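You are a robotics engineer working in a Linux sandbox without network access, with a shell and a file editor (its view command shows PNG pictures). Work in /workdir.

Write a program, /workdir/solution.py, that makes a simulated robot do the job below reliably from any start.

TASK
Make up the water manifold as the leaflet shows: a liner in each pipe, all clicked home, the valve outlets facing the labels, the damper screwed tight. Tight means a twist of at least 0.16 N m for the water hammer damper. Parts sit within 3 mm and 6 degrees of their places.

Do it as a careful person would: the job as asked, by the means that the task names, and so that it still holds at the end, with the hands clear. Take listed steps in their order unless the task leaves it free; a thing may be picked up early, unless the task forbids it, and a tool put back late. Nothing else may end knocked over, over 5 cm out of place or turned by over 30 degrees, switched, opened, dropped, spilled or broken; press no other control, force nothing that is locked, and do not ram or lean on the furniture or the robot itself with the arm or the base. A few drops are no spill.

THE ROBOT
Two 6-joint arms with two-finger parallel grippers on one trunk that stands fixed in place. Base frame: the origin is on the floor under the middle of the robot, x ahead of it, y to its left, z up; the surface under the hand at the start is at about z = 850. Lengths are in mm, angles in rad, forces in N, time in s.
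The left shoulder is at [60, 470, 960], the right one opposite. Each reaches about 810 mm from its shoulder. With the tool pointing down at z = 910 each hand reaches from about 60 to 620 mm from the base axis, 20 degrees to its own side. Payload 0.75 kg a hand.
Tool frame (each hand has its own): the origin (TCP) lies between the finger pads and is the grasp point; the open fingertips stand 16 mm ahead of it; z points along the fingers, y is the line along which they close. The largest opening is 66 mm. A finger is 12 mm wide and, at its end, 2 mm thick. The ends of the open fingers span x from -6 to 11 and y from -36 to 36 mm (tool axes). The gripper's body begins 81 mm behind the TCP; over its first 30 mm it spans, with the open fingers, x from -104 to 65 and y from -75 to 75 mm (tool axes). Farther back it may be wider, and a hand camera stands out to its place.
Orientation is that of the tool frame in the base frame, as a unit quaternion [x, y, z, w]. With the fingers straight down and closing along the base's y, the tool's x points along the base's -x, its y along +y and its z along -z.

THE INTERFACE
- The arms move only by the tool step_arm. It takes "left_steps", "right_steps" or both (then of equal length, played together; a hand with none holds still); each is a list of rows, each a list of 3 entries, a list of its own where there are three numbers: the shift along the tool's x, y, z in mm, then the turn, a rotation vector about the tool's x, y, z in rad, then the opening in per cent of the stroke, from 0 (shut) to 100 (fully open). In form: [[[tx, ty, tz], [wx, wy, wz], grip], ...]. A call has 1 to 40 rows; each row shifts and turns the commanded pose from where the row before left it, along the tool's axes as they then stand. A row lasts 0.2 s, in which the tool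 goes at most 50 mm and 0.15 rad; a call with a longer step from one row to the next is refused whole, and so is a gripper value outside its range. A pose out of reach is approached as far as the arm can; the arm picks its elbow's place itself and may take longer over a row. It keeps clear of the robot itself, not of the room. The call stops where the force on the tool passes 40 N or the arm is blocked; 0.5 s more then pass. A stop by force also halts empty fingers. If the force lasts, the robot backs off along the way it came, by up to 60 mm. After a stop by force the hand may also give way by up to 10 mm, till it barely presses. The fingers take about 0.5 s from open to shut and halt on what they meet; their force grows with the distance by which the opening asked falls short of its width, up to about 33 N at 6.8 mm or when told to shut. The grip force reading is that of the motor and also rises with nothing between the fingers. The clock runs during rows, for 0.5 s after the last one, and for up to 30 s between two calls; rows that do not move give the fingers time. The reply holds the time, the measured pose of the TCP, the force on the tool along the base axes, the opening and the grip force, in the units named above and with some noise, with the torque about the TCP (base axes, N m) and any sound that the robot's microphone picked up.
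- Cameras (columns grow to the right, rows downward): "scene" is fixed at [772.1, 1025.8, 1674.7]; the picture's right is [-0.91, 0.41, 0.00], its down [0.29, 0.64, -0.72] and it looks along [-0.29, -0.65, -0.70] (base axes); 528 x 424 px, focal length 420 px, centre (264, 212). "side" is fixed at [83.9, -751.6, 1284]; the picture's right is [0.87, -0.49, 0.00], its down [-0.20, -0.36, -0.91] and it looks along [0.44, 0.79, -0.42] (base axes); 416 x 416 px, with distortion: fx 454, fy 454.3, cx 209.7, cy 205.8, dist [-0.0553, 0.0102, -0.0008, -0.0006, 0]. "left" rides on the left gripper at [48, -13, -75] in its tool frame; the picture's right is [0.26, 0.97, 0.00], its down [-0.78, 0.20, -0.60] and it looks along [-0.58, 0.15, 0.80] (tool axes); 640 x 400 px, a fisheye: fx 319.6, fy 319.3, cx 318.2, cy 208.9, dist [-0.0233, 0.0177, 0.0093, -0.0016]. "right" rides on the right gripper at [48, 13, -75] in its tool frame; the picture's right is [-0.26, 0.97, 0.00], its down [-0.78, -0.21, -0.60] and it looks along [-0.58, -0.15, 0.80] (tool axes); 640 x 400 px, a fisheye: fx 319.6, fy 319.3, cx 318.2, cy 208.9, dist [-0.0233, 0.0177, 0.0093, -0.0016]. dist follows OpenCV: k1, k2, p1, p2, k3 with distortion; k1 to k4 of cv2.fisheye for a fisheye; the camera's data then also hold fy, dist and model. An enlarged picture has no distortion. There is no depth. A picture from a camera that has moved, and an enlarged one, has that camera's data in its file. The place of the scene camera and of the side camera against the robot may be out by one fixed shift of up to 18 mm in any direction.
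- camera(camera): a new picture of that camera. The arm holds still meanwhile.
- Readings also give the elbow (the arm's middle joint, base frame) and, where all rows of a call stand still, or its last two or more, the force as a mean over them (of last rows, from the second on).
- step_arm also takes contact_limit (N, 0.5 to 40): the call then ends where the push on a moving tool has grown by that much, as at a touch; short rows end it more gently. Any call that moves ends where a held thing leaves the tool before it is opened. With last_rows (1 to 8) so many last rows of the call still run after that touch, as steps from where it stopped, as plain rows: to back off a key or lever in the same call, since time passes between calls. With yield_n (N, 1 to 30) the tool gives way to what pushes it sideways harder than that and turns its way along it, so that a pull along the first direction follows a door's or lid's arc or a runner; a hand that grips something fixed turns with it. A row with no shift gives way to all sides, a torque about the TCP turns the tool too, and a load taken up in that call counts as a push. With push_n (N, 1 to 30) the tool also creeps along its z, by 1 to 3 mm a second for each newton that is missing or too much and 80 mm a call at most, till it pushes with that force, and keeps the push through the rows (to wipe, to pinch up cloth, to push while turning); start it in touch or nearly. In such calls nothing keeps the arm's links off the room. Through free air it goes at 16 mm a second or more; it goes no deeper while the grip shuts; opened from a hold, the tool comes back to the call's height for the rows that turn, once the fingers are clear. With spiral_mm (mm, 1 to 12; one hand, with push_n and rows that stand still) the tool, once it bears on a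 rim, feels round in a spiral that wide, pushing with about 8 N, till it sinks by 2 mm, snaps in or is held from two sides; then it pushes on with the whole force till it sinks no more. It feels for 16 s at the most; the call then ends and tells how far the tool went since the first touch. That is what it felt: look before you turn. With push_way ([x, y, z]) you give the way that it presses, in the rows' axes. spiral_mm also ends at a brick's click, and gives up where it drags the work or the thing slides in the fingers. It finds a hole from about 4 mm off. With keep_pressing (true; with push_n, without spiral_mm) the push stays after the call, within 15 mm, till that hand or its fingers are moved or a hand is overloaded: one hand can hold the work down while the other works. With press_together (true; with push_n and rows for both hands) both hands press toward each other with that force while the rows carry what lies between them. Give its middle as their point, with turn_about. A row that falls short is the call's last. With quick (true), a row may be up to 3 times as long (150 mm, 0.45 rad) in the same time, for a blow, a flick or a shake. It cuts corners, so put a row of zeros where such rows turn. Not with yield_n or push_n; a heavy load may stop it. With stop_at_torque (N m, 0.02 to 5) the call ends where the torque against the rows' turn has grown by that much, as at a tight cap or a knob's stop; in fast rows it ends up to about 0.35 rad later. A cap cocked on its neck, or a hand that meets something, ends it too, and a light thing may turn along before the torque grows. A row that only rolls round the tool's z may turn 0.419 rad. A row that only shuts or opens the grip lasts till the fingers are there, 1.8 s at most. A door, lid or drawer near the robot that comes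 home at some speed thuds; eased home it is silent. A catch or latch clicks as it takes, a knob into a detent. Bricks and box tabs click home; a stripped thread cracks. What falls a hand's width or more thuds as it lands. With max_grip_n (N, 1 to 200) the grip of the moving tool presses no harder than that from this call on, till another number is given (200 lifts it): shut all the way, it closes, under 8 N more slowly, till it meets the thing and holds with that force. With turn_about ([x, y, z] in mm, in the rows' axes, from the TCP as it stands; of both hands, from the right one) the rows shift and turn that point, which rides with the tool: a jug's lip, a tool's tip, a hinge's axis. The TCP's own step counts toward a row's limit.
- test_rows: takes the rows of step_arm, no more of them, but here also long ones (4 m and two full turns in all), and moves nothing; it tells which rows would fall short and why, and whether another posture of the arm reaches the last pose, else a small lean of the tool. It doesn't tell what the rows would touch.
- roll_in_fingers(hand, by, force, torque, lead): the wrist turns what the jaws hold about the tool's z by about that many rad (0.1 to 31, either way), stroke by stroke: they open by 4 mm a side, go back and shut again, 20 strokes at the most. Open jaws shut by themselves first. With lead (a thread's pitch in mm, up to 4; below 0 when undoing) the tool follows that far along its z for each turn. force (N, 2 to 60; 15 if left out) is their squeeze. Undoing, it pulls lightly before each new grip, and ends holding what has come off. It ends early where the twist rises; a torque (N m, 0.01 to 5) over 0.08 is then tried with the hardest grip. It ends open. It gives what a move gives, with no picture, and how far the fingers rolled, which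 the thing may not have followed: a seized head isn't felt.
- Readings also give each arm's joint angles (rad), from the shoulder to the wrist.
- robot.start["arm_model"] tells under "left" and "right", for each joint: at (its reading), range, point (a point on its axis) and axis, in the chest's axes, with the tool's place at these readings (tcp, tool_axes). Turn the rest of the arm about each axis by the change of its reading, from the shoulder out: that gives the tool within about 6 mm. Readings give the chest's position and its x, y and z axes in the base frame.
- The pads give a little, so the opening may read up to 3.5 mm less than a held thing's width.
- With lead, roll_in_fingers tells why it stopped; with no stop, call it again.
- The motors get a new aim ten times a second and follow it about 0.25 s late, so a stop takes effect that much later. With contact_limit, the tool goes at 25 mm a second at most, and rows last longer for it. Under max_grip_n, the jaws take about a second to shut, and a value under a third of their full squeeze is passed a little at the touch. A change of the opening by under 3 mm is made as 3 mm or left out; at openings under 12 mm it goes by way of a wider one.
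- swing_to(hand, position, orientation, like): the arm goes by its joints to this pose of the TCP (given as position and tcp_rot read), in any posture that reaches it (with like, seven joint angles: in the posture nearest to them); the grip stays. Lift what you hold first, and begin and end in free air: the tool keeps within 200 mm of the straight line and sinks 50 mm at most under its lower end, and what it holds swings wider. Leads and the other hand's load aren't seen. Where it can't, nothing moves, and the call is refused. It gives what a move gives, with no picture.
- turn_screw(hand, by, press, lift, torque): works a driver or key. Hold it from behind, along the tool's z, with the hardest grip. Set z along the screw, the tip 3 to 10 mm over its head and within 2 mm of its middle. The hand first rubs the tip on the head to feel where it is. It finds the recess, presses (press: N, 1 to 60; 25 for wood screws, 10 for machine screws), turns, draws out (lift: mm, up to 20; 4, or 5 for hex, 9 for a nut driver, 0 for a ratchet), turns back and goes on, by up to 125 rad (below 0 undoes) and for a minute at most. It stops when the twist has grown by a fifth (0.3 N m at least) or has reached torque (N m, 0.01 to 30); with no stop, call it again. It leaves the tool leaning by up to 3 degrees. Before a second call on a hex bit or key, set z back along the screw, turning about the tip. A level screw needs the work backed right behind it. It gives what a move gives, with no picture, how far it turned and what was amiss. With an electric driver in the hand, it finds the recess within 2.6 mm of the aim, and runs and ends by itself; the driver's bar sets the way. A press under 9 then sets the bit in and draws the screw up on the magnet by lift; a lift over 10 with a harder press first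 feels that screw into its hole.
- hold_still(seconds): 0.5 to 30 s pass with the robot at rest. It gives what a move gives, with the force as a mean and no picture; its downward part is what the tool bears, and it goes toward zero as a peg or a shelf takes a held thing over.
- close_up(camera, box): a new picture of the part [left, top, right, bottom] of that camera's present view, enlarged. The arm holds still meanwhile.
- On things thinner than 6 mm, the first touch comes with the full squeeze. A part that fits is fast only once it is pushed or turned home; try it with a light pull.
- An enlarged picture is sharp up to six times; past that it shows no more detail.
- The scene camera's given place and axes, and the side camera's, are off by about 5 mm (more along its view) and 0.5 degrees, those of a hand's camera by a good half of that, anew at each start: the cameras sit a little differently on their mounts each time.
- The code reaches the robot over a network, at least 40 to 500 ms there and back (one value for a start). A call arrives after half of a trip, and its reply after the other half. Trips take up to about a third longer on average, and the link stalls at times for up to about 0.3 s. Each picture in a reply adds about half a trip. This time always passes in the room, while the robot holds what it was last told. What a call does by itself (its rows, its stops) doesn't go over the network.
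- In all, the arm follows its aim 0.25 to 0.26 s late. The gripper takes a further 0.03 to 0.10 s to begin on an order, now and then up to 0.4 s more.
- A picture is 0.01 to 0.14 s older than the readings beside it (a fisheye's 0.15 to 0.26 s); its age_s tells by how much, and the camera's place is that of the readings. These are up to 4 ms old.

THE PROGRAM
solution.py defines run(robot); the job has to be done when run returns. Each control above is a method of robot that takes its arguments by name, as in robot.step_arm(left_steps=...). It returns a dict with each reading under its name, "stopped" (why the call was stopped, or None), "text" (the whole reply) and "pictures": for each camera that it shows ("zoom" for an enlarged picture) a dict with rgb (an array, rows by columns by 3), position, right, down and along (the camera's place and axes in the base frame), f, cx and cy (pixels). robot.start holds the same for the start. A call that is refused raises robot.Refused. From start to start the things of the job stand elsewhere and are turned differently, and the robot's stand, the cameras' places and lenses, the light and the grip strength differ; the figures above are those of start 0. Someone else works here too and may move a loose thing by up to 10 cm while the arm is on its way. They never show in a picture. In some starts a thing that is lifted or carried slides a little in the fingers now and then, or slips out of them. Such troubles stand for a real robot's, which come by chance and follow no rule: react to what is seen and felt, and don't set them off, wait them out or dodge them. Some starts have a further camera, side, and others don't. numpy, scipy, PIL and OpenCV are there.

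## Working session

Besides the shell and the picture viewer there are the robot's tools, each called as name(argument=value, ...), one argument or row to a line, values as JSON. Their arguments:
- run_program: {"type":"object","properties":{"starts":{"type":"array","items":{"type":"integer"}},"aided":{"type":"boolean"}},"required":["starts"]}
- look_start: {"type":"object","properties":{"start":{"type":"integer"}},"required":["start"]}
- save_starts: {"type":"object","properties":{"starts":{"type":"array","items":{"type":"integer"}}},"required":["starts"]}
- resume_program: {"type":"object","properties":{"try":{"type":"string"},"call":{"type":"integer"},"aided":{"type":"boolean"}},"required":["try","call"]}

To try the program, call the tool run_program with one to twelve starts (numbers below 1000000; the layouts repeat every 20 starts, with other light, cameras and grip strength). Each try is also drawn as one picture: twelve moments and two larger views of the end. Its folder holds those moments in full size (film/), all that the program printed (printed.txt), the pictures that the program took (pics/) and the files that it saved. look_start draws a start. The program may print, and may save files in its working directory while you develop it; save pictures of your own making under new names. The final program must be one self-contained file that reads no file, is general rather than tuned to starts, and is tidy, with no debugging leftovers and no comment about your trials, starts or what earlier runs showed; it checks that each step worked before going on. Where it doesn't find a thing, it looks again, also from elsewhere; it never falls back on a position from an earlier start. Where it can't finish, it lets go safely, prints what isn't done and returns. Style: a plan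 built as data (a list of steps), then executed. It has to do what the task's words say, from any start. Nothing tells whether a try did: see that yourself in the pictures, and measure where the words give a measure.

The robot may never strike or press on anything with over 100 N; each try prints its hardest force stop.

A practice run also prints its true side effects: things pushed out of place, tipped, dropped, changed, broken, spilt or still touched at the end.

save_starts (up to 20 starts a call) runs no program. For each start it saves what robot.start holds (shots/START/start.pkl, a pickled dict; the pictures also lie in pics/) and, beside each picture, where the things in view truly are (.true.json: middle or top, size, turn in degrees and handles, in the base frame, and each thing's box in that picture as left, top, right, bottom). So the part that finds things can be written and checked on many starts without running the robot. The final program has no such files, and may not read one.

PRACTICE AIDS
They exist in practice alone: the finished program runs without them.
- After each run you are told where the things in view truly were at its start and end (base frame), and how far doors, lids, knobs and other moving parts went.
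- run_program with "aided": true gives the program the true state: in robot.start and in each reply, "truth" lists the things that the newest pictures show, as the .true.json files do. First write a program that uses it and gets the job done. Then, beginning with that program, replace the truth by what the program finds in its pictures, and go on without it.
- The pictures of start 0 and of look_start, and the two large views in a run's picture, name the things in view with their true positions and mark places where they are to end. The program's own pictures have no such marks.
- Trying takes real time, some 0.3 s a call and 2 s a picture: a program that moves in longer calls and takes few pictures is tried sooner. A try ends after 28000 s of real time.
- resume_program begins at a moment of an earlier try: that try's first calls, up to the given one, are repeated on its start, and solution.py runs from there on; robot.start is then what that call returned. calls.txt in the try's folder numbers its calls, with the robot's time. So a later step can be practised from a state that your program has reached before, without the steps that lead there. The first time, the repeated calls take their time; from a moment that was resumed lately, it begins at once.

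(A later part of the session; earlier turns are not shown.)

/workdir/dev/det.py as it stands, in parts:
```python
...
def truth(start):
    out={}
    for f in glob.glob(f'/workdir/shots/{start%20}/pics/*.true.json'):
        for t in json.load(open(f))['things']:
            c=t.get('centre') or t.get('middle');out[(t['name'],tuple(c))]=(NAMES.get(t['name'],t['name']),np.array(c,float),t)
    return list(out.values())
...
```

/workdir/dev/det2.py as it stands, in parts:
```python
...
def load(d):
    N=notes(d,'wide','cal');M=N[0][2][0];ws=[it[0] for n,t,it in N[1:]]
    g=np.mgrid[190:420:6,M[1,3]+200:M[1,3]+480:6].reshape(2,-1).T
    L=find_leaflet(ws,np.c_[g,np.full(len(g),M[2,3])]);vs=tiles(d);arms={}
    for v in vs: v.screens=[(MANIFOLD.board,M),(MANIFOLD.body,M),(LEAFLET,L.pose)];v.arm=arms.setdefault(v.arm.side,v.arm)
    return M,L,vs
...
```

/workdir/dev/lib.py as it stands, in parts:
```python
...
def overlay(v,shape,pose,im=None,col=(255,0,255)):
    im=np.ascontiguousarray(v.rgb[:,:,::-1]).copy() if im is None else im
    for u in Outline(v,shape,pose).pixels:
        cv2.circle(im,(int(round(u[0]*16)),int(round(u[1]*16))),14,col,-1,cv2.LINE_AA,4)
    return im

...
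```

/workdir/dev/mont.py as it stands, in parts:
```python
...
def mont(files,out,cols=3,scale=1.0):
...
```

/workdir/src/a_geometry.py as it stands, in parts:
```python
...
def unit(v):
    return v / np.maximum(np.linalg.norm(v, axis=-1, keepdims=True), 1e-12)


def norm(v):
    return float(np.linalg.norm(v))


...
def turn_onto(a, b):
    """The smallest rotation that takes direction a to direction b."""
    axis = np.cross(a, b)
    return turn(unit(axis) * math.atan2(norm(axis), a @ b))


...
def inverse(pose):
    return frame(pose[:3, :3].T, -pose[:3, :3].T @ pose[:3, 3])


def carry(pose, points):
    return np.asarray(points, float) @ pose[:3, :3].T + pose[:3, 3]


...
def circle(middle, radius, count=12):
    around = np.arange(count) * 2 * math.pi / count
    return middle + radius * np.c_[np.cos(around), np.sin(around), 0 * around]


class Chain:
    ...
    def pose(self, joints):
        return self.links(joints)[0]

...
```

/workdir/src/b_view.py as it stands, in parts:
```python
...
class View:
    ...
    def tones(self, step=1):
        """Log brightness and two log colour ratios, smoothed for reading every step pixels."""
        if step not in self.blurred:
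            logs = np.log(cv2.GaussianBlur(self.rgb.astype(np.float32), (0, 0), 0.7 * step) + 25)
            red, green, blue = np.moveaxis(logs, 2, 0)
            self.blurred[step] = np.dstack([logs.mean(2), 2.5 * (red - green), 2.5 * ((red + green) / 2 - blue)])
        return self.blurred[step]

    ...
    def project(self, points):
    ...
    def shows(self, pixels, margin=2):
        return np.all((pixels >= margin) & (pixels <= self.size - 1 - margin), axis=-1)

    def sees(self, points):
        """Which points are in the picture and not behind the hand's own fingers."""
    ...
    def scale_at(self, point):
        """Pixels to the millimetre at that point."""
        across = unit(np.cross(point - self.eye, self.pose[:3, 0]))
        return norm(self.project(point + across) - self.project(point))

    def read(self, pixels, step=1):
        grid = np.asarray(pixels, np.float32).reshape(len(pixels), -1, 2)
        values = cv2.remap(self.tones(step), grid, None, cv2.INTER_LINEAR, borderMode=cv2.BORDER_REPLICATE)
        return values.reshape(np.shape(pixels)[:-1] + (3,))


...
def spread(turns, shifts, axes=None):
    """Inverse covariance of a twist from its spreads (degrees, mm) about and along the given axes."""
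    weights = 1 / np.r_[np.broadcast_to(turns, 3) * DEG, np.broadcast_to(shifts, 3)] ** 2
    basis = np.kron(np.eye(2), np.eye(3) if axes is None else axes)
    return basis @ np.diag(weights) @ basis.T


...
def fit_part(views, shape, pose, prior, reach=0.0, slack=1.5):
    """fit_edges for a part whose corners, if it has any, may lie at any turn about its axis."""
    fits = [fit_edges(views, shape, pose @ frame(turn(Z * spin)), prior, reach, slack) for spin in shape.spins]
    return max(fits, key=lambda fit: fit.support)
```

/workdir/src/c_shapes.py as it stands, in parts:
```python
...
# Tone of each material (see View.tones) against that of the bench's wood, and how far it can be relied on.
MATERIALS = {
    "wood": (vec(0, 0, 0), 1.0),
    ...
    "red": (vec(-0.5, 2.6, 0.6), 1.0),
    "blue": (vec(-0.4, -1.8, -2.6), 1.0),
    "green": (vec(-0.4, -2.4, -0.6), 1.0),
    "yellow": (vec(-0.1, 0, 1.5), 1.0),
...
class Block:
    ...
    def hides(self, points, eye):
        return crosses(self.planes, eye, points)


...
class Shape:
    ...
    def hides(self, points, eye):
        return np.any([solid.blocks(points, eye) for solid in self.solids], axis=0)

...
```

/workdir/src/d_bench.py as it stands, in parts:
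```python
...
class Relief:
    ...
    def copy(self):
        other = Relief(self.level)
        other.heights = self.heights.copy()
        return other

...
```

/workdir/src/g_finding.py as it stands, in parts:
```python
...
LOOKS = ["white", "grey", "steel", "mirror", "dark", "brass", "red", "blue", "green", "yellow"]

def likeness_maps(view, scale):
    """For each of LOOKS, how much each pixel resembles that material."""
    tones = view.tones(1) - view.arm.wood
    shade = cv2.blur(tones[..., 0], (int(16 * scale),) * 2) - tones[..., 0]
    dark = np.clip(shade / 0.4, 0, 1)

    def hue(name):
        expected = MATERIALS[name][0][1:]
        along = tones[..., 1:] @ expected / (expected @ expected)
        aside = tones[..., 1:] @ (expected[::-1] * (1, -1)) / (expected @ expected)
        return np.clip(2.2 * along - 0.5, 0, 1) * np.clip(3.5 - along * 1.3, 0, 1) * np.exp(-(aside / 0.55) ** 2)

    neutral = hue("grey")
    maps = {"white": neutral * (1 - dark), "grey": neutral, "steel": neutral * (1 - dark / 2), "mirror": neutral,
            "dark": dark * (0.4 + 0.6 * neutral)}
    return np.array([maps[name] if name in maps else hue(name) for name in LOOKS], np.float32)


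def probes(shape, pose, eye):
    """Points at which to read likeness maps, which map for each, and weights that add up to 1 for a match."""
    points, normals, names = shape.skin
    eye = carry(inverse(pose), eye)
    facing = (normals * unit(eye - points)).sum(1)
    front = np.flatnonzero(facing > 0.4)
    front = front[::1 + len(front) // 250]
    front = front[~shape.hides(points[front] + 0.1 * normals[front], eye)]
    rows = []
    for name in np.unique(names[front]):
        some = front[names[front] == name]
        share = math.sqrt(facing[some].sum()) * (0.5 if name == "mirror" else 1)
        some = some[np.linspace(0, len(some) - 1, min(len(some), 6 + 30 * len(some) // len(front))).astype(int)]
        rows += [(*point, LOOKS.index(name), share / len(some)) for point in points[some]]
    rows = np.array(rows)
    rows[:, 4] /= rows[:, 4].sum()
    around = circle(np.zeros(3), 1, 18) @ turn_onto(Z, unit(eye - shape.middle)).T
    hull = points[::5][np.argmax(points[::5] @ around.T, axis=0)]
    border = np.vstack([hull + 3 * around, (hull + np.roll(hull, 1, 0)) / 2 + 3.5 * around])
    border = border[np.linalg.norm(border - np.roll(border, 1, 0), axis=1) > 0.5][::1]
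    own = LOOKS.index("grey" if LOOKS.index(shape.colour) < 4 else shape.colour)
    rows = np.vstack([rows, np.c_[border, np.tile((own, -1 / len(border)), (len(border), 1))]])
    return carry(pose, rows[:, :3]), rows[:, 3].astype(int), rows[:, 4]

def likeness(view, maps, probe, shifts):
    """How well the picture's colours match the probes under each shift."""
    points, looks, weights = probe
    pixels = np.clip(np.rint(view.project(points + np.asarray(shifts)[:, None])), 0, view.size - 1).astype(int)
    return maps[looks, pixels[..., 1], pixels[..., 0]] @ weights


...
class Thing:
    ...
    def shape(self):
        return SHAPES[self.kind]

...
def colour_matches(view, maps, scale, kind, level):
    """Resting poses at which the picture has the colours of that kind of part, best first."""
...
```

```bash
cd /workdir; python3 - <<'E'
s=open('src/g_finding.py').read()
a=s.index('def likeness_maps(');b=s.index('def likeness(')
s=s[:a]+'''def likeness_maps(view, scale):
    """For each of LOOKS, how much each pixel resembles that material."""
    light, hue, wood = view.tones()[..., 0], view.tones()[..., 1:], view.arm.wood[1:]
    dark = np.clip((cv2.blur(light, (int(16 * scale),) * 2) - light) / 0.4, 0, 1)
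    vivid = np.linalg.norm(hue, axis=-1)
    neutral = np.clip(1.8 - 2.2 * (hue @ wood) / (wood @ wood), 0, 1) * np.clip(2 - vivid / 0.35, 0, 1)
    maps = {"white": neutral * (1 - dark), "grey": neutral, "steel": neutral, "mirror": neutral, "dark": dark * (0.4 + 0.6 * neutral)}
    for name in LOOKS[len(maps):]:
        expected = MATERIALS[name][0][1:] + WOOD_HUE
        match = np.clip((hue @ unit(expected) / (vivid + 1e-6) - 0.8) / 0.13, 0, 1)
        maps[name] = match * np.clip((hue - wood) @ unit(expected - wood) / norm(expected - wood) * 3 - 0.5, 0, 1)
    return np.array([maps[name] for name in LOOKS], np.float32)


def probes(shape, pose, eye):
    """Points at which to read likeness maps, which map for each, and weights that add up to 1 for a match."""
    points, normals, names = shape.skin
    eye = carry(inverse(pose), eye)
    sight = unit(eye - points)
    facing = (normals * sight).sum(1)
    mirrors_bench = np.isin(names, ("steel", "mirror")) & ((2 * facing[:, None] * normals - sight) @ pose[2, :3] < 0.25)
    front = np.flatnonzero((facing > 0.4) & ~mirrors_bench)
    front = front[::1 + len(front) // 250]
    front = front[~shape.hides(points[front] + 0.1 * normals[front], eye)]
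    rows = []
    for name in np.unique(names[front]):
        some = front[names[front] == name]
        share = facing[some].sum() ** 0.6
        some = some[np.linspace(0, len(some) - 1, min(len(some), 6 + 30 * len(some) // len(front))).astype(int)]
        rows += [(*point, LOOKS.index(name), share / len(some)) for point in points[some]]
    rows = np.array(rows)
    rows[:, 4] /= rows[:, 4].sum()
    around = circle(np.zeros(3), 1, 12) @ turn_onto(Z, unit(eye - shape.middle)).T
    hull = points[::5][np.argmax(points[::5] @ around.T, axis=0)] + 3 * around
    sides = np.linalg.norm(np.diff(hull, axis=0, append=hull[:1]), axis=1)
    along = np.cumsum(sides) - sides
    border = np.array([np.interp(np.arange(24) * sides.sum() / 24, along, column, period=sides.sum()) for column in hull.T]).T
    own = LOOKS.index("grey" if shape.colour == "white" else shape.colour)
    rows = np.vstack([rows, np.c_[border, np.tile((own, -1 / 24), (24, 1))]])
    return carry(pose, rows[:, :3]), rows[:, 3].astype(int), rows[:, 4]


'''+s[b:]
open('src/g_finding.py','w').write(s)
s=open('src/c_shapes.py').read()
s=s.replace('''MATERIALS = {''','''WOOD_HUE = vec(0.27, 0.52)
MATERIALS = {''').replace('''    "blue": (vec(-0.4, -1.8, -2.6), 1.0),
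    "green": (vec(-0.4, -2.4, -0.6), 1.0),''','''    "blue": (vec(-0.4, -1.3, -2.4), 1.0),
    "green": (vec(-0.4, -1.9, -0.2), 1.0),''')
open('src/c_shapes.py','w').write(s)
E
cat > dev/col2.py <<'E'
import sys;sys.path.insert(0,'/workdir/dev')
from det2 import *
ims=[]
for d in sorted(glob.glob('runs/021*')):
    st=int(d.split('start')[1]);T=truth(st);M,L,vs=load(d)
    for k,c,t in T:
        if 'wheel' in k or 'stub' in k:
            o=[v.read(v.project((c+(1,1,9))[None,None]))[0,0] for v in vs if v.sees((c+(0,0,10))[None])[0]]
            if o: print(st,k,np.min(o,0),np.max(o,0))
    dam={7:(400,-405),8:(392,-372),5:(285,-75)}.get(st)
    if dam:
      for v in vs:
        c=vec(*dam,866)
        if v.shows(v.project(c),70):
            sc=v.scale_at(c);maps=likeness_maps(v,sc);m=colour_matches(v,maps,sc,'damper',M[2,3]);im=v.rgb[:,:,::-1].copy()
            for s in m[:1]:
                f=fit_part([v],s.shape,s.pose,spread((1,1,8),(5,5,3),s.pose[:3,:3].T),3,1.5);print('  damper',s.colour,f.support);overlay(v,s.shape,f.pose,im)
            im=np.hstack([cv2.getRectSubPix(im,(260,260),tuple(v.project(c))),cv2.getRectSubPix((np.dstack([maps[2],maps[5],maps[4]])*255).astype(np.uint8),(260,260),tuple(v.project(c)))]);ims.append(im)
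mont(ims,'v/m.png',3,1)
E
python3 dev/col2.py
```

```text
16 blue wheel [ 4.83 -0.92 -1.81] [ 5.   -0.45 -1.11]
16 green wheel [ 4.6  -1.69  0.42] [ 4.88 -0.97  0.59]
16 yellow wheel [5.11 0.32 1.42] [5.28 0.36 1.83]
16 pipe stub [3.39 1.   0.53] [4.39 2.96 1.95]
5 blue wheel [ 4.97 -1.2  -1.88] [ 5.37 -0.46 -0.89]
5 green wheel [ 4.93 -1.51  0.28] [ 5.25 -0.83  0.49]
5 yellow wheel [5.01 0.25 1.56] [5.36 0.44 2.17]
5 pipe stub [4.48 2.14 1.43] [4.55 2.85 1.75]
  damper 0.8627391890998468 0.6949156633378244
  damper 0.887220948398636 0.7240330219010619
7 blue wheel [ 4.8  -1.1  -2.25] [ 5.2  -0.62 -1.2 ]
7 green wheel [ 5.21 -0.88  0.09] [ 5.24 -0.84  0.1 ]
7 yellow wheel [5.4  0.16 0.95] [5.42 0.16 0.98]
7 pipe stub [3.85 2.48 1.45] [4.5  2.78 1.59]
  damper 0.8242246598342877 0.5776141305149558
8 blue wheel [ 5.16 -1.09 -1.58] [ 5.3  -0.89 -1.26]
8 green wheel [ 5.38 -0.71  0.03] [ 5.43 -0.6   0.03]
8 yellow wheel [ 5.22 -0.    0.98] [5.5  0.26 1.84]
8 pipe stub [4.16 1.14 0.58] [5.33 2.69 1.47]
  damper 0.9750444249750552 0.6636365564064594
  damper 0.8177832857351599 0.6454378774666256
  damper 0.9121162179443573 0.15325593972380847
```

View /workdir/v/m.png

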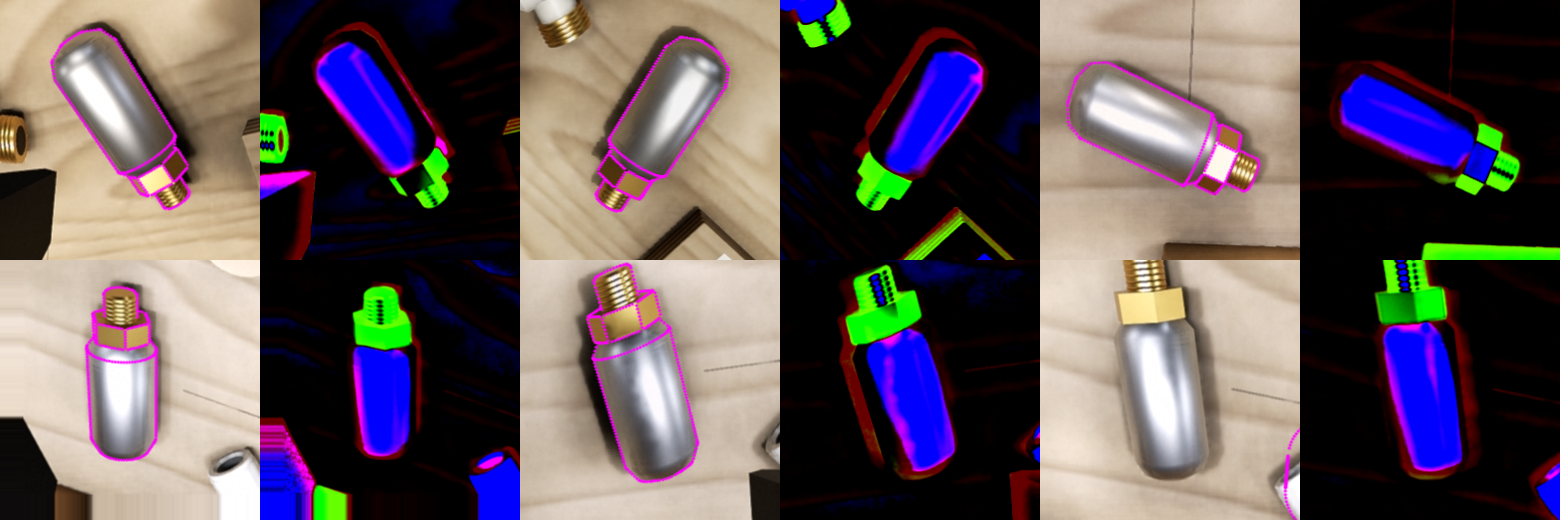

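```bash
cd /workdir && ls -la src dev && wc -l src/*.py dev/*.py && cat src/a_geometry.py src/b_view.py
```

```text
dev:
total 140
drwxr-xr-x 3 agent agent 4096 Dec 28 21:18 .
drwxr-xr-x 9 agent agent 4096 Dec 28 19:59 ..
drwxr-xr-x 2 agent agent 4096 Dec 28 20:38 __pycache__
-rw-r--r-- 1 agent agent 1340 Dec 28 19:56 an1.py
-rw-r--r-- 1 agent agent 1783 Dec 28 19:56 an2.py
-rw-r--r-- 1 agent agent  448 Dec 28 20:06 cal0.npy
-rw-r--r-- 1 agent agent 2640 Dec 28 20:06 cal1.py
-rw-r--r-- 1 agent agent  448 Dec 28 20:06 cal9.npy
-rw-r--r-- 1 agent agent 1093 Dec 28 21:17 col.py
-rw-r--r-- 1 agent agent 1080 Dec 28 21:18 col2.py
-rw-r--r-- 1 agent agent 1875 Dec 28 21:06 det.py
-rw-r--r-- 1 agent agent 1453 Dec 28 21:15 det2.py
-rw-r--r-- 1 agent agent  908 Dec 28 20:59 dprof.py
-rw-r--r-- 1 agent agent 8028 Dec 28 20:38 exp.py
-rw-r--r-- 1 agent agent 1372 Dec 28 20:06 fing.py
-rw-r--r-- 1 agent agent 1497 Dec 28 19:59 geo1.py
-rw-r--r-- 1 agent agent 2533 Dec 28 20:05 geo2.py
-rw-r--r-- 1 agent agent 1202 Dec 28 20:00 geo3.py
-rw-r--r-- 1 agent agent  657 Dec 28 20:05 geo4.py
-rw-r--r-- 1 agent agent 2908 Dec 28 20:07 geo5.py
-rw-r--r-- 1 agent agent 1003 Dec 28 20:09 geo6.py
-rw-r--r-- 1 agent agent 1476 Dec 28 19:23 kin.py
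-rw-r--r-- 1 agent agent  638 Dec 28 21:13 leaf.py
-rw-r--r-- 1 agent agent 3208 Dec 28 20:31 lib.py
-rw-r--r-- 1 agent agent  735 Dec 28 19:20 mont.py
-rw-r--r-- 1 agent agent 1237 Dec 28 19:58 ortho.py
-rw-r--r-- 1 agent agent 1170 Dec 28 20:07 prof.py
-rw-r--r-- 1 agent agent 4677 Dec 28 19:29 sfm.py
-rw-r--r-- 1 agent agent  780 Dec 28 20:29 show.py
-rw-r--r-- 1 agent agent  799 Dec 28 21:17 st.py
-rw-r--r-- 1 agent agent 1072 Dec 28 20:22 t1.py
-rw-r--r-- 1 agent agent  433 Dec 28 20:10 t_ik.py
-rw-r--r-- 1 agent agent 3461 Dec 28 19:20 x.py

src:
total 88
drwxr-xr-x 2 agent agent  4096 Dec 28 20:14 .
drwxr-xr-x 9 agent agent  4096 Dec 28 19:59 ..
-rw-r--r-- 1 agent agent  5482 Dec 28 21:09 a_geometry.py
-rw-r--r-- 1 agent agent 11186 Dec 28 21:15 b_view.py
-rw-r--r-- 1 agent agent 16778 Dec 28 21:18 c_shapes.py
-rw-r--r-- 1 agent agent  2781 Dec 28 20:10 d_bench.py
-rw-r--r-- 1 agent agent  6443 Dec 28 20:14 e_arm.py
-rw-r--r-- 1 agent agent  2044 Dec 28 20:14 f_calibration.py
-rw-r--r-- 1 agent agent 14993 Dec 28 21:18 g_finding.py
-rw-r--r-- 1 agent agent  7233 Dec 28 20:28 h_workshop.py
   162 src/a_geometry.py
   216 src/b_view.py
   314 src/c_shapes.py
    69 src/d_bench.py
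   148 src/e_arm.py
    47 src/f_calibration.py
   285 src/g_finding.py
   140 src/h_workshop.py
    24 dev/an1.py
    34 dev/an2.py
    41 dev/cal1.py
    14 dev/col.py
    19 dev/col2.py
    34 dev/det.py
    19 dev/det2.py
    18 dev/dprof.py
   136 dev/exp.py
    20 dev/fing.py
    30 dev/geo1.py
    42 dev/geo2.py
    20 dev/geo3.py
    10 dev/geo4.py
    41 dev/geo5.py
    11 dev/geo6.py
    28 dev/kin.py
    14 dev/leaf.py
    57 dev/lib.py
    14 dev/mont.py
    24 dev/ortho.py
    18 dev/prof.py
    76 dev/sfm.py
    14 dev/show.py
    13 dev/st.py
    17 dev/t1.py
    10 dev/t_ik.py
    62 dev/x.py
  2241 total
import copy
import itertools
import math
from dataclasses import dataclass, field

import cv2
import numpy as np
from scipy.optimize import least_squares
from scipy.spatial.transform import Rotation

# ---------------------------------------------------------------- geometry

X, Y, Z = np.eye(3)
DEG = math.pi / 180
DOWN = np.diag([-1.0, 1.0, -1.0])       # tool axes with the fingers straight down


class Trouble(Exception):
    """A step did not work; the caller may look again and retry."""


def vec(*values):
    return np.array(values, float)


def unit(v):
    return v / np.maximum(np.linalg.norm(v, axis=-1, keepdims=True), 1e-12)


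def norm(v):
    return float(np.linalg.norm(v))


def turn(rotvec):
    return cv2.Rodrigues(np.asarray(rotvec, float))[0]


def rotvec(rotation):
    return Rotation.from_matrix(rotation).as_rotvec()


def turn_onto(a, b):
    """The smallest rotation that takes direction a to direction b."""
    axis = np.cross(a, b)
    return turn(unit(axis) * math.atan2(norm(axis), a @ b))


def angle(a, b):
    return math.atan2(norm(np.cross(a, b)), a @ b)


def heading(v):
    return math.atan2(v[1], v[0])


def wrap(a):
    return (a + math.pi) % (2 * math.pi) - math.pi


def frame(rotation=None, origin=(0, 0, 0)):
    pose = np.eye(4)
    if rotation is not None:
        pose[:3, :3] = rotation
    pose[:3, 3] = origin
    return pose


def inverse(pose):
    return frame(pose[:3, :3].T, -pose[:3, :3].T @ pose[:3, 3])


def carry(pose, points):
    return np.asarray(points, float) @ pose[:3, :3].T + pose[:3, 3]


def shifted(pose, shift):
    return frame(pose[:3, :3], pose[:3, 3] + shift)


def from_twist(twist):
    return frame(turn(twist[:3]), twist[3:])


def to_twist(pose):
    return np.r_[rotvec(pose[:3, :3]), pose[:3, 3]]


def blend(a, b, share):
    """The pose that lies the given share of the way from a to b."""
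    return a @ from_twist(to_twist(inverse(a) @ b) * share)


def circle(middle, radius, count=12):
    around = np.arange(count) * 2 * math.pi / count
    return middle + radius * np.c_[np.cos(around), np.sin(around), 0 * around]


class Chain:
    """One arm's six joints, as the robot describes them."""

    JOINTS = [0, 1, 3, 4, 5, 6]

    def __init__(self, start, side):
        model = start["arm_model"][side]
        chest = frame(np.array(start["chest axes"]).T, start["chest position"])
        self.home = np.array(model["at"])[self.JOINTS]
        self.low, self.high = np.array(model["range"])[self.JOINTS].T
        self.points = carry(chest, np.array(model["point"])[self.JOINTS])
        self.axes = unit(np.array(model["axis"])[self.JOINTS] @ chest[:3, :3].T)
        axes = Rotation.from_matrix(chest[:3, :3] @ np.array(model["tool_axes"]).T).as_matrix()
        self.tool = frame(axes, carry(chest, model["tcp"]))

    def links(self, joints):
        """The tool's pose, and each joint's axis and a point on it."""
        rotation, shift = np.eye(3), np.zeros(3)
        axes, points = np.empty((6, 3)), np.empty((6, 3))
        for i in range(6):
            axes[i], points[i] = rotation @ self.axes[i], rotation @ self.points[i] + shift
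            rotation = rotation @ turn(self.axes[i] * (joints[i] - self.home[i]))
            shift = points[i] - rotation @ self.points[i]
        return frame(rotation, shift) @ self.tool, axes, points

    def pose(self, joints):
        return self.links(joints)[0]

    def solve(self, goal, joints):
        """Joint angles near the given ones that reach the goal, or None."""
        joints = np.array(joints, float)
        for _ in range(40):
            pose, axes, points = self.links(joints)
            error = np.r_[(goal[:3, 3] - pose[:3, 3]) / 200, rotvec(goal[:3, :3] @ pose[:3, :3].T)]
            if norm(error) < 1e-4:
                return joints
            jacobian = np.r_[np.cross(axes, pose[:3, 3] - points).T / 200, axes.T]
            step = np.linalg.solve(jacobian.T @ jacobian + 1e-4 * np.eye(6), jacobian.T @ error)
            joints = np.clip(joints + step / max(1, np.abs(step).max() / 0.4), self.low, self.high)
        return None

    def guess(self, goal):
        """Joint angles that reach the goal with the elbow up and the wrist bent downward, or None."""
        shoulder, elbow, wrist = self.points[[1, 2, 4]]
        upper, fore = norm(elbow - shoulder), norm(wrist - elbow)
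        now, then = wrist - shoulder, carry(goal @ inverse(self.tool), wrist) - shoulder
        if not 120 < norm(then) < upper + fore - 0.5:
            return None

        def bend(span):
            return math.acos((span ** 2 - upper ** 2 - fore ** 2) / (2 * upper * fore))

        def lean(v):
            return math.atan2(math.hypot(*v[:2]), v[2]) - math.asin(fore * math.sin(bend(norm(v))) / norm(v))

        joints = self.home + (wrap(heading(then) - heading(now)) * self.axes[0, 2], lean(then) - lean(now),
                              bend(norm(then)) - bend(norm(now)), 0, 0, 0)
        pose, axes, points = self.links(joints)
        onward = unit(points[4] - points[3])
        joints[3] += math.atan2(np.cross(pose[:3, 2], goal[:3, 2]) @ axes[3],
                                np.cross(pose[:3, 2], onward) @ np.cross(goal[:3, 2], onward))
        joints[4] += angle(onward, goal[:3, 2]) - angle(onward, pose[:3, 2])
        pose, axes, _ = self.links(joints)
        joints[5] += math.atan2(np.cross(pose[:3, 0], goal[:3, 0]) @ axes[5], pose[:3, 0] @ goal[:3, 0])
        return wrap(joints)


# ---------------------------------------------------------------- pictures

EDGE_HALF = 0.04        # tone step a pixel at which an edge counts by half


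class View:
    """A picture with its lens and the camera's pose (x right, y down, z along)."""

    def __init__(self, picture, pose=None):
        self.rgb = picture["rgb"]
        self.focal = vec(picture["f"], picture.get("fy", picture["f"]))
        self.middle = vec(picture["cx"], picture["cy"]) - 0.5
        self.fisheye = picture["dist"] if picture.get("model") == "fisheye" else None
        axes = np.c_[picture["right"], picture["down"], picture["along"]]
        self.told = frame(Rotation.from_matrix(axes).as_matrix(), picture["position"])
        self.pose = self.told if pose is None else pose
        self.size = vec(self.rgb.shape[1], self.rgb.shape[0])
        self.hand = None        # (tool pose, opening) of the hand that carries the camera
        self.screens = []       # things that hide what is behind them, as (shape, pose)
        self.blurred = {}

    @property
    def eye(self):
        return self.pose[:3, 3]

    def tones(self, step=1):
        """Log brightness and two log colour ratios, smoothed for reading every step pixels."""
        if step not in self.blurred:
            logs = np.log(cv2.GaussianBlur(self.rgb.astype(np.float32), (0, 0), 0.7 * step) + 25)
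            red, green, blue = np.moveaxis(logs, 2, 0)
            self.blurred[step] = np.dstack([logs.mean(2), 2.5 * (red - green), 2.5 * ((red + green) / 2 - blue)])
        return self.blurred[step]

    def bend(self, theta):
        k, square = self.fisheye, theta ** 2
        return 1 + square * (k[0] + square * (k[1] + square * (k[2] + square * k[3])))

    def project(self, points):
        local = (np.asarray(points, float) - self.eye) @ self.pose[:3, :3]
        if self.fisheye is None:
            scale = 1 / np.maximum(local[..., 2], 1e-3)
        else:
            radius = np.maximum(np.hypot(local[..., 0], local[..., 1]), 1e-9)
            theta = np.minimum(np.arctan2(radius, local[..., 2]), 1.5)
            scale = theta * self.bend(theta) / radius
        return local[..., :2] * scale[..., None] * self.focal + self.middle

    def rays(self, pixels):
        flat = (np.asarray(pixels, float) - self.middle) / self.focal
        if self.fisheye is not None:
            bent = np.maximum(np.linalg.norm(flat, axis=-1), 1e-9)
            theta = bent
            for _ in range(6):
                theta = bent / self.bend(theta)
            flat = flat * (np.tan(theta) / bent)[..., None]
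        return unit(np.concatenate([flat, np.ones_like(flat[..., :1])], -1)) @ self.pose[:3, :3].T

    def on_level(self, pixels, height):
        rays = self.rays(pixels)
        return self.eye + rays * ((height - self.eye[2]) / np.minimum(rays[..., 2], -1e-3))[..., None]

    def shows(self, pixels, margin=2):
        return np.all((pixels >= margin) & (pixels <= self.size - 1 - margin), axis=-1)

    def sees(self, points):
        """Which points are in the picture and not behind the hand's own fingers."""
        seen = self.shows(self.project(points), 3)
        if self.hand is not None:
            back = inverse(self.hand[0])
            seen &= ~behind_fingers(carry(back, self.eye), carry(back, points), self.hand[1])
        for shape, pose in self.screens:
            seen &= ~shape.hides(carry(inverse(pose), points), carry(inverse(pose), self.eye))
        return seen

    def past_fingers(self):
        """Which pixels look past the hand's own fingers."""
        pixels = np.stack(np.meshgrid(*(np.arange(2, size, 4) for size in self.size)), -1)
        back = inverse(self.hand[0])
        points = carry(back, self.eye + 200 * self.rays(pixels.reshape(-1, 2)))
        free = ~behind_fingers(carry(back, self.eye), points, self.hand[1]).reshape(pixels.shape[:2])
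        return cv2.resize(cv2.erode(free.astype(np.uint8), np.ones((3, 3))), self.rgb.shape[1::-1]) > 0

    def scale_at(self, point):
        """Pixels to the millimetre at that point."""
        across = unit(np.cross(point - self.eye, self.pose[:3, 0]))
        return norm(self.project(point + across) - self.project(point))

    def read(self, pixels, step=1):
        grid = np.asarray(pixels, np.float32).reshape(len(pixels), -1, 2)
        values = cv2.remap(self.tones(step), grid, None, cv2.INTER_LINEAR, borderMode=cv2.BORDER_REPLICATE)
        return values.reshape(np.shape(pixels)[:-1] + (3,))


def edge_strength(slope, cues):
    """How much of an edge each tone slope is; a cue's direction says what is expected, its length how surely."""
    size = np.linalg.norm(slope, axis=-1)
    sure = np.linalg.norm(cues, axis=1)[:, None]
    return np.maximum(size * (1 - sure) + np.einsum("nkc,nc->nk", slope, cues), 0)


def edge_weight(strength):
    return strength ** 2 / (strength ** 2 + EDGE_HALF ** 2) * (1 + np.minimum(strength, 0.2) / 0.2) / 2


class Outline:
    """The edges that a shape at some pose should show in one view."""

    def __init__(self, view, shape, pose):
        points, tangents, outwards, cues = shape.edges(carry(inverse(pose), view.eye))
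        keep = view.sees(carry(pose, points))
        self.view, self.points, self.cues = view, points[keep], cues[keep]
        world = carry(pose, self.points)
        self.pixels = view.project(world)
        self.slopes = np.stack([view.project(world + 0.1 * axis) - self.pixels for axis in pose[:3, :3].T], 2) / 0.1
        normals = unit(np.einsum("nij,nj->ni", self.slopes, tangents[keep]))[:, ::-1] * (-1, 1)
        facing = np.einsum("ni,nij,nj->n", normals, self.slopes, outwards[keep])
        self.normals = normals * np.where(facing < 0, -1, 1)[:, None]

    def jacobian(self, directions):
        """How the edge points move along the given picture directions under a twist of the shape."""
        gradient = np.einsum("ni,nij->nj", np.broadcast_to(directions, self.pixels.shape), self.slopes)
        return np.c_[np.cross(self.points, gradient), gradient]

    def best_shift(self, reach, step):
        """The shift in the picture, up to reach pixels, that lays the outline on most edges."""
        count = math.ceil(reach / step)
        shifts = np.mgrid[-count:count + 1, -count:count + 1].reshape(2, -1).T * float(step)
        shifts = shifts[np.linalg.norm(shifts, axis=1) <= reach + step / 2]
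        some = slice(None, None, 1 + len(self.pixels) // 200)
        places, across = self.pixels[some, None] + shifts, self.normals[some, None] * step
        slope = (self.view.read(places + across, step) - self.view.read(places - across, step)) / 2
        score = edge_weight(edge_strength(slope, self.cues[some])).mean(0)
        return shifts[np.argmax(score * (1 - 0.1 * np.linalg.norm(shifts, axis=1) / reach))]

    def edges_near(self, reach, step):
        """For each sample, the few strongest edges along its normal: offsets and weights."""
        count = math.ceil(reach / step) + 2
        offsets = np.arange(-count, count + 1.0) * step
        line = self.pixels[:, None] + self.normals[:, None] * offsets[:, None]
        along = self.normals[:, None, ::-1] * (1.5, -1.5) * step
        tones = sum(self.view.read(line + k * along, step) for k in (-1, 0, 1)) / 3
        strength = edge_strength((tones[:, 2:] - tones[:, :-2]) / 2, self.cues)
        before, here, after = strength[:, :-2], strength[:, 1:-1], strength[:, 2:]
        place = offsets[2:-2] + step * np.clip((after - before) / (2 * (2 * here - before - after) + 1e-9), -0.5, 0.5)
        weight = ((here > before) & (here >= after)) * edge_weight(here)
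        best = np.argsort(-weight, axis=1)[:, :4]
        return np.take_along_axis(place, best, 1), np.take_along_axis(weight, best, 1)


@dataclass
class Fit:
    pose: np.ndarray
    support: float = 0.0    # share of the expected edges that were found
    count: int = 0          # edge samples in view
    information: np.ndarray = field(default_factory=lambda: np.zeros((6, 6)))


def spread(turns, shifts, axes=None):
    """Inverse covariance of a twist from its spreads (degrees, mm) about and along the given axes."""
    weights = 1 / np.r_[np.broadcast_to(turns, 3) * DEG, np.broadcast_to(shifts, 3)] ** 2
    basis = np.kron(np.eye(2), np.eye(3) if axes is None else axes)
    return basis @ np.diag(weights) @ basis.T


def reading_step(pixels):
    return 2 ** int(np.clip(round(math.log2(max(pixels, 1))), 0, 4))


def fit_edges(views, shape, pose, prior, reach=0.0, slack=1.5, anchor=None):
    """Move the shape from the given pose till its edges lie on the pictures' edges.

    prior is the inverse covariance of a twist about the anchor pose, in the shape's frame. The shape is first
    sought up to reach mm sideways in the first view; after that its edges may be slack mm off.
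    """
    anchor = pose if anchor is None else anchor
    scales = [view.scale_at(carry(pose, shape.middle)) for view in views]
    if reach:
        outline = Outline(views[0], shape, pose)
        if len(outline.points) < 10:
            return Fit(pose)
        shift = outline.best_shift(reach * scales[0], reading_step(max(reach / 9, slack / 2) * scales[0]))
        jacobian = np.r_[outline.jacobian(vec(1, 0)), outline.jacobian(vec(0, 1))]
        goal = np.repeat(shift, len(outline.points))
        weight = 100 / len(goal)
        pose = pose @ from_twist(np.linalg.solve(weight * jacobian.T @ jacobian + prior, weight * jacobian.T @ goal))
    result = Fit(pose)
    for level in list(np.geomspace(slack, 0.25, math.ceil(math.log2(slack / 0.25)) + 1)) + [0.2]:
        terms = []
        for view, scale in zip(views, scales):
            outline, width = Outline(view, shape, pose), max(level * scale, 0.9)
            if len(outline.points) >= 6:
                place, weight = outline.edges_near(2.5 * width + 1, reading_step(width / 1.5))
                terms.append((outline.jacobian(outline.normals) / width, place / width, weight))
        if not terms:
            return Fit(pose)
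        jacobian, place, weight = (np.concatenate(part) for part in zip(*terms))
        gone, step = to_twist(inverse(anchor) @ pose), np.zeros(6)
        for _ in range(5):
            pull = weight * np.exp(-0.5 * (place - (jacobian @ step)[:, None]) ** 2)
            total = pull.sum(1)
            trust = total / (total + 0.15) * np.minimum(total, 1) / 2
            goal = (pull * place).sum(1) / (total + 1e-9)
            information = jacobian.T @ (jacobian * trust[:, None])
            step = np.linalg.solve(information + prior, jacobian.T @ (trust * goal) - prior @ gone)
        pose = pose @ from_twist(step)
        found = (np.minimum(2.5 * weight, 1) * np.exp(-0.5 * ((place - (jacobian @ step)[:, None]) / 1.4) ** 2)).max(1)
        result = Fit(pose, float(found.mean()), len(found), information)
    return result


def fit_part(views, shape, pose, prior, reach=0.0, slack=1.5):
    """fit_edges for a part whose corners, if it has any, may lie at any turn about its axis."""
    fits = [fit_edges(views, shape, pose @ frame(turn(Z * spin)), prior, reach, slack) for spin in shape.spins]
    return max(fits, key=lambda fit: fit.support)
```

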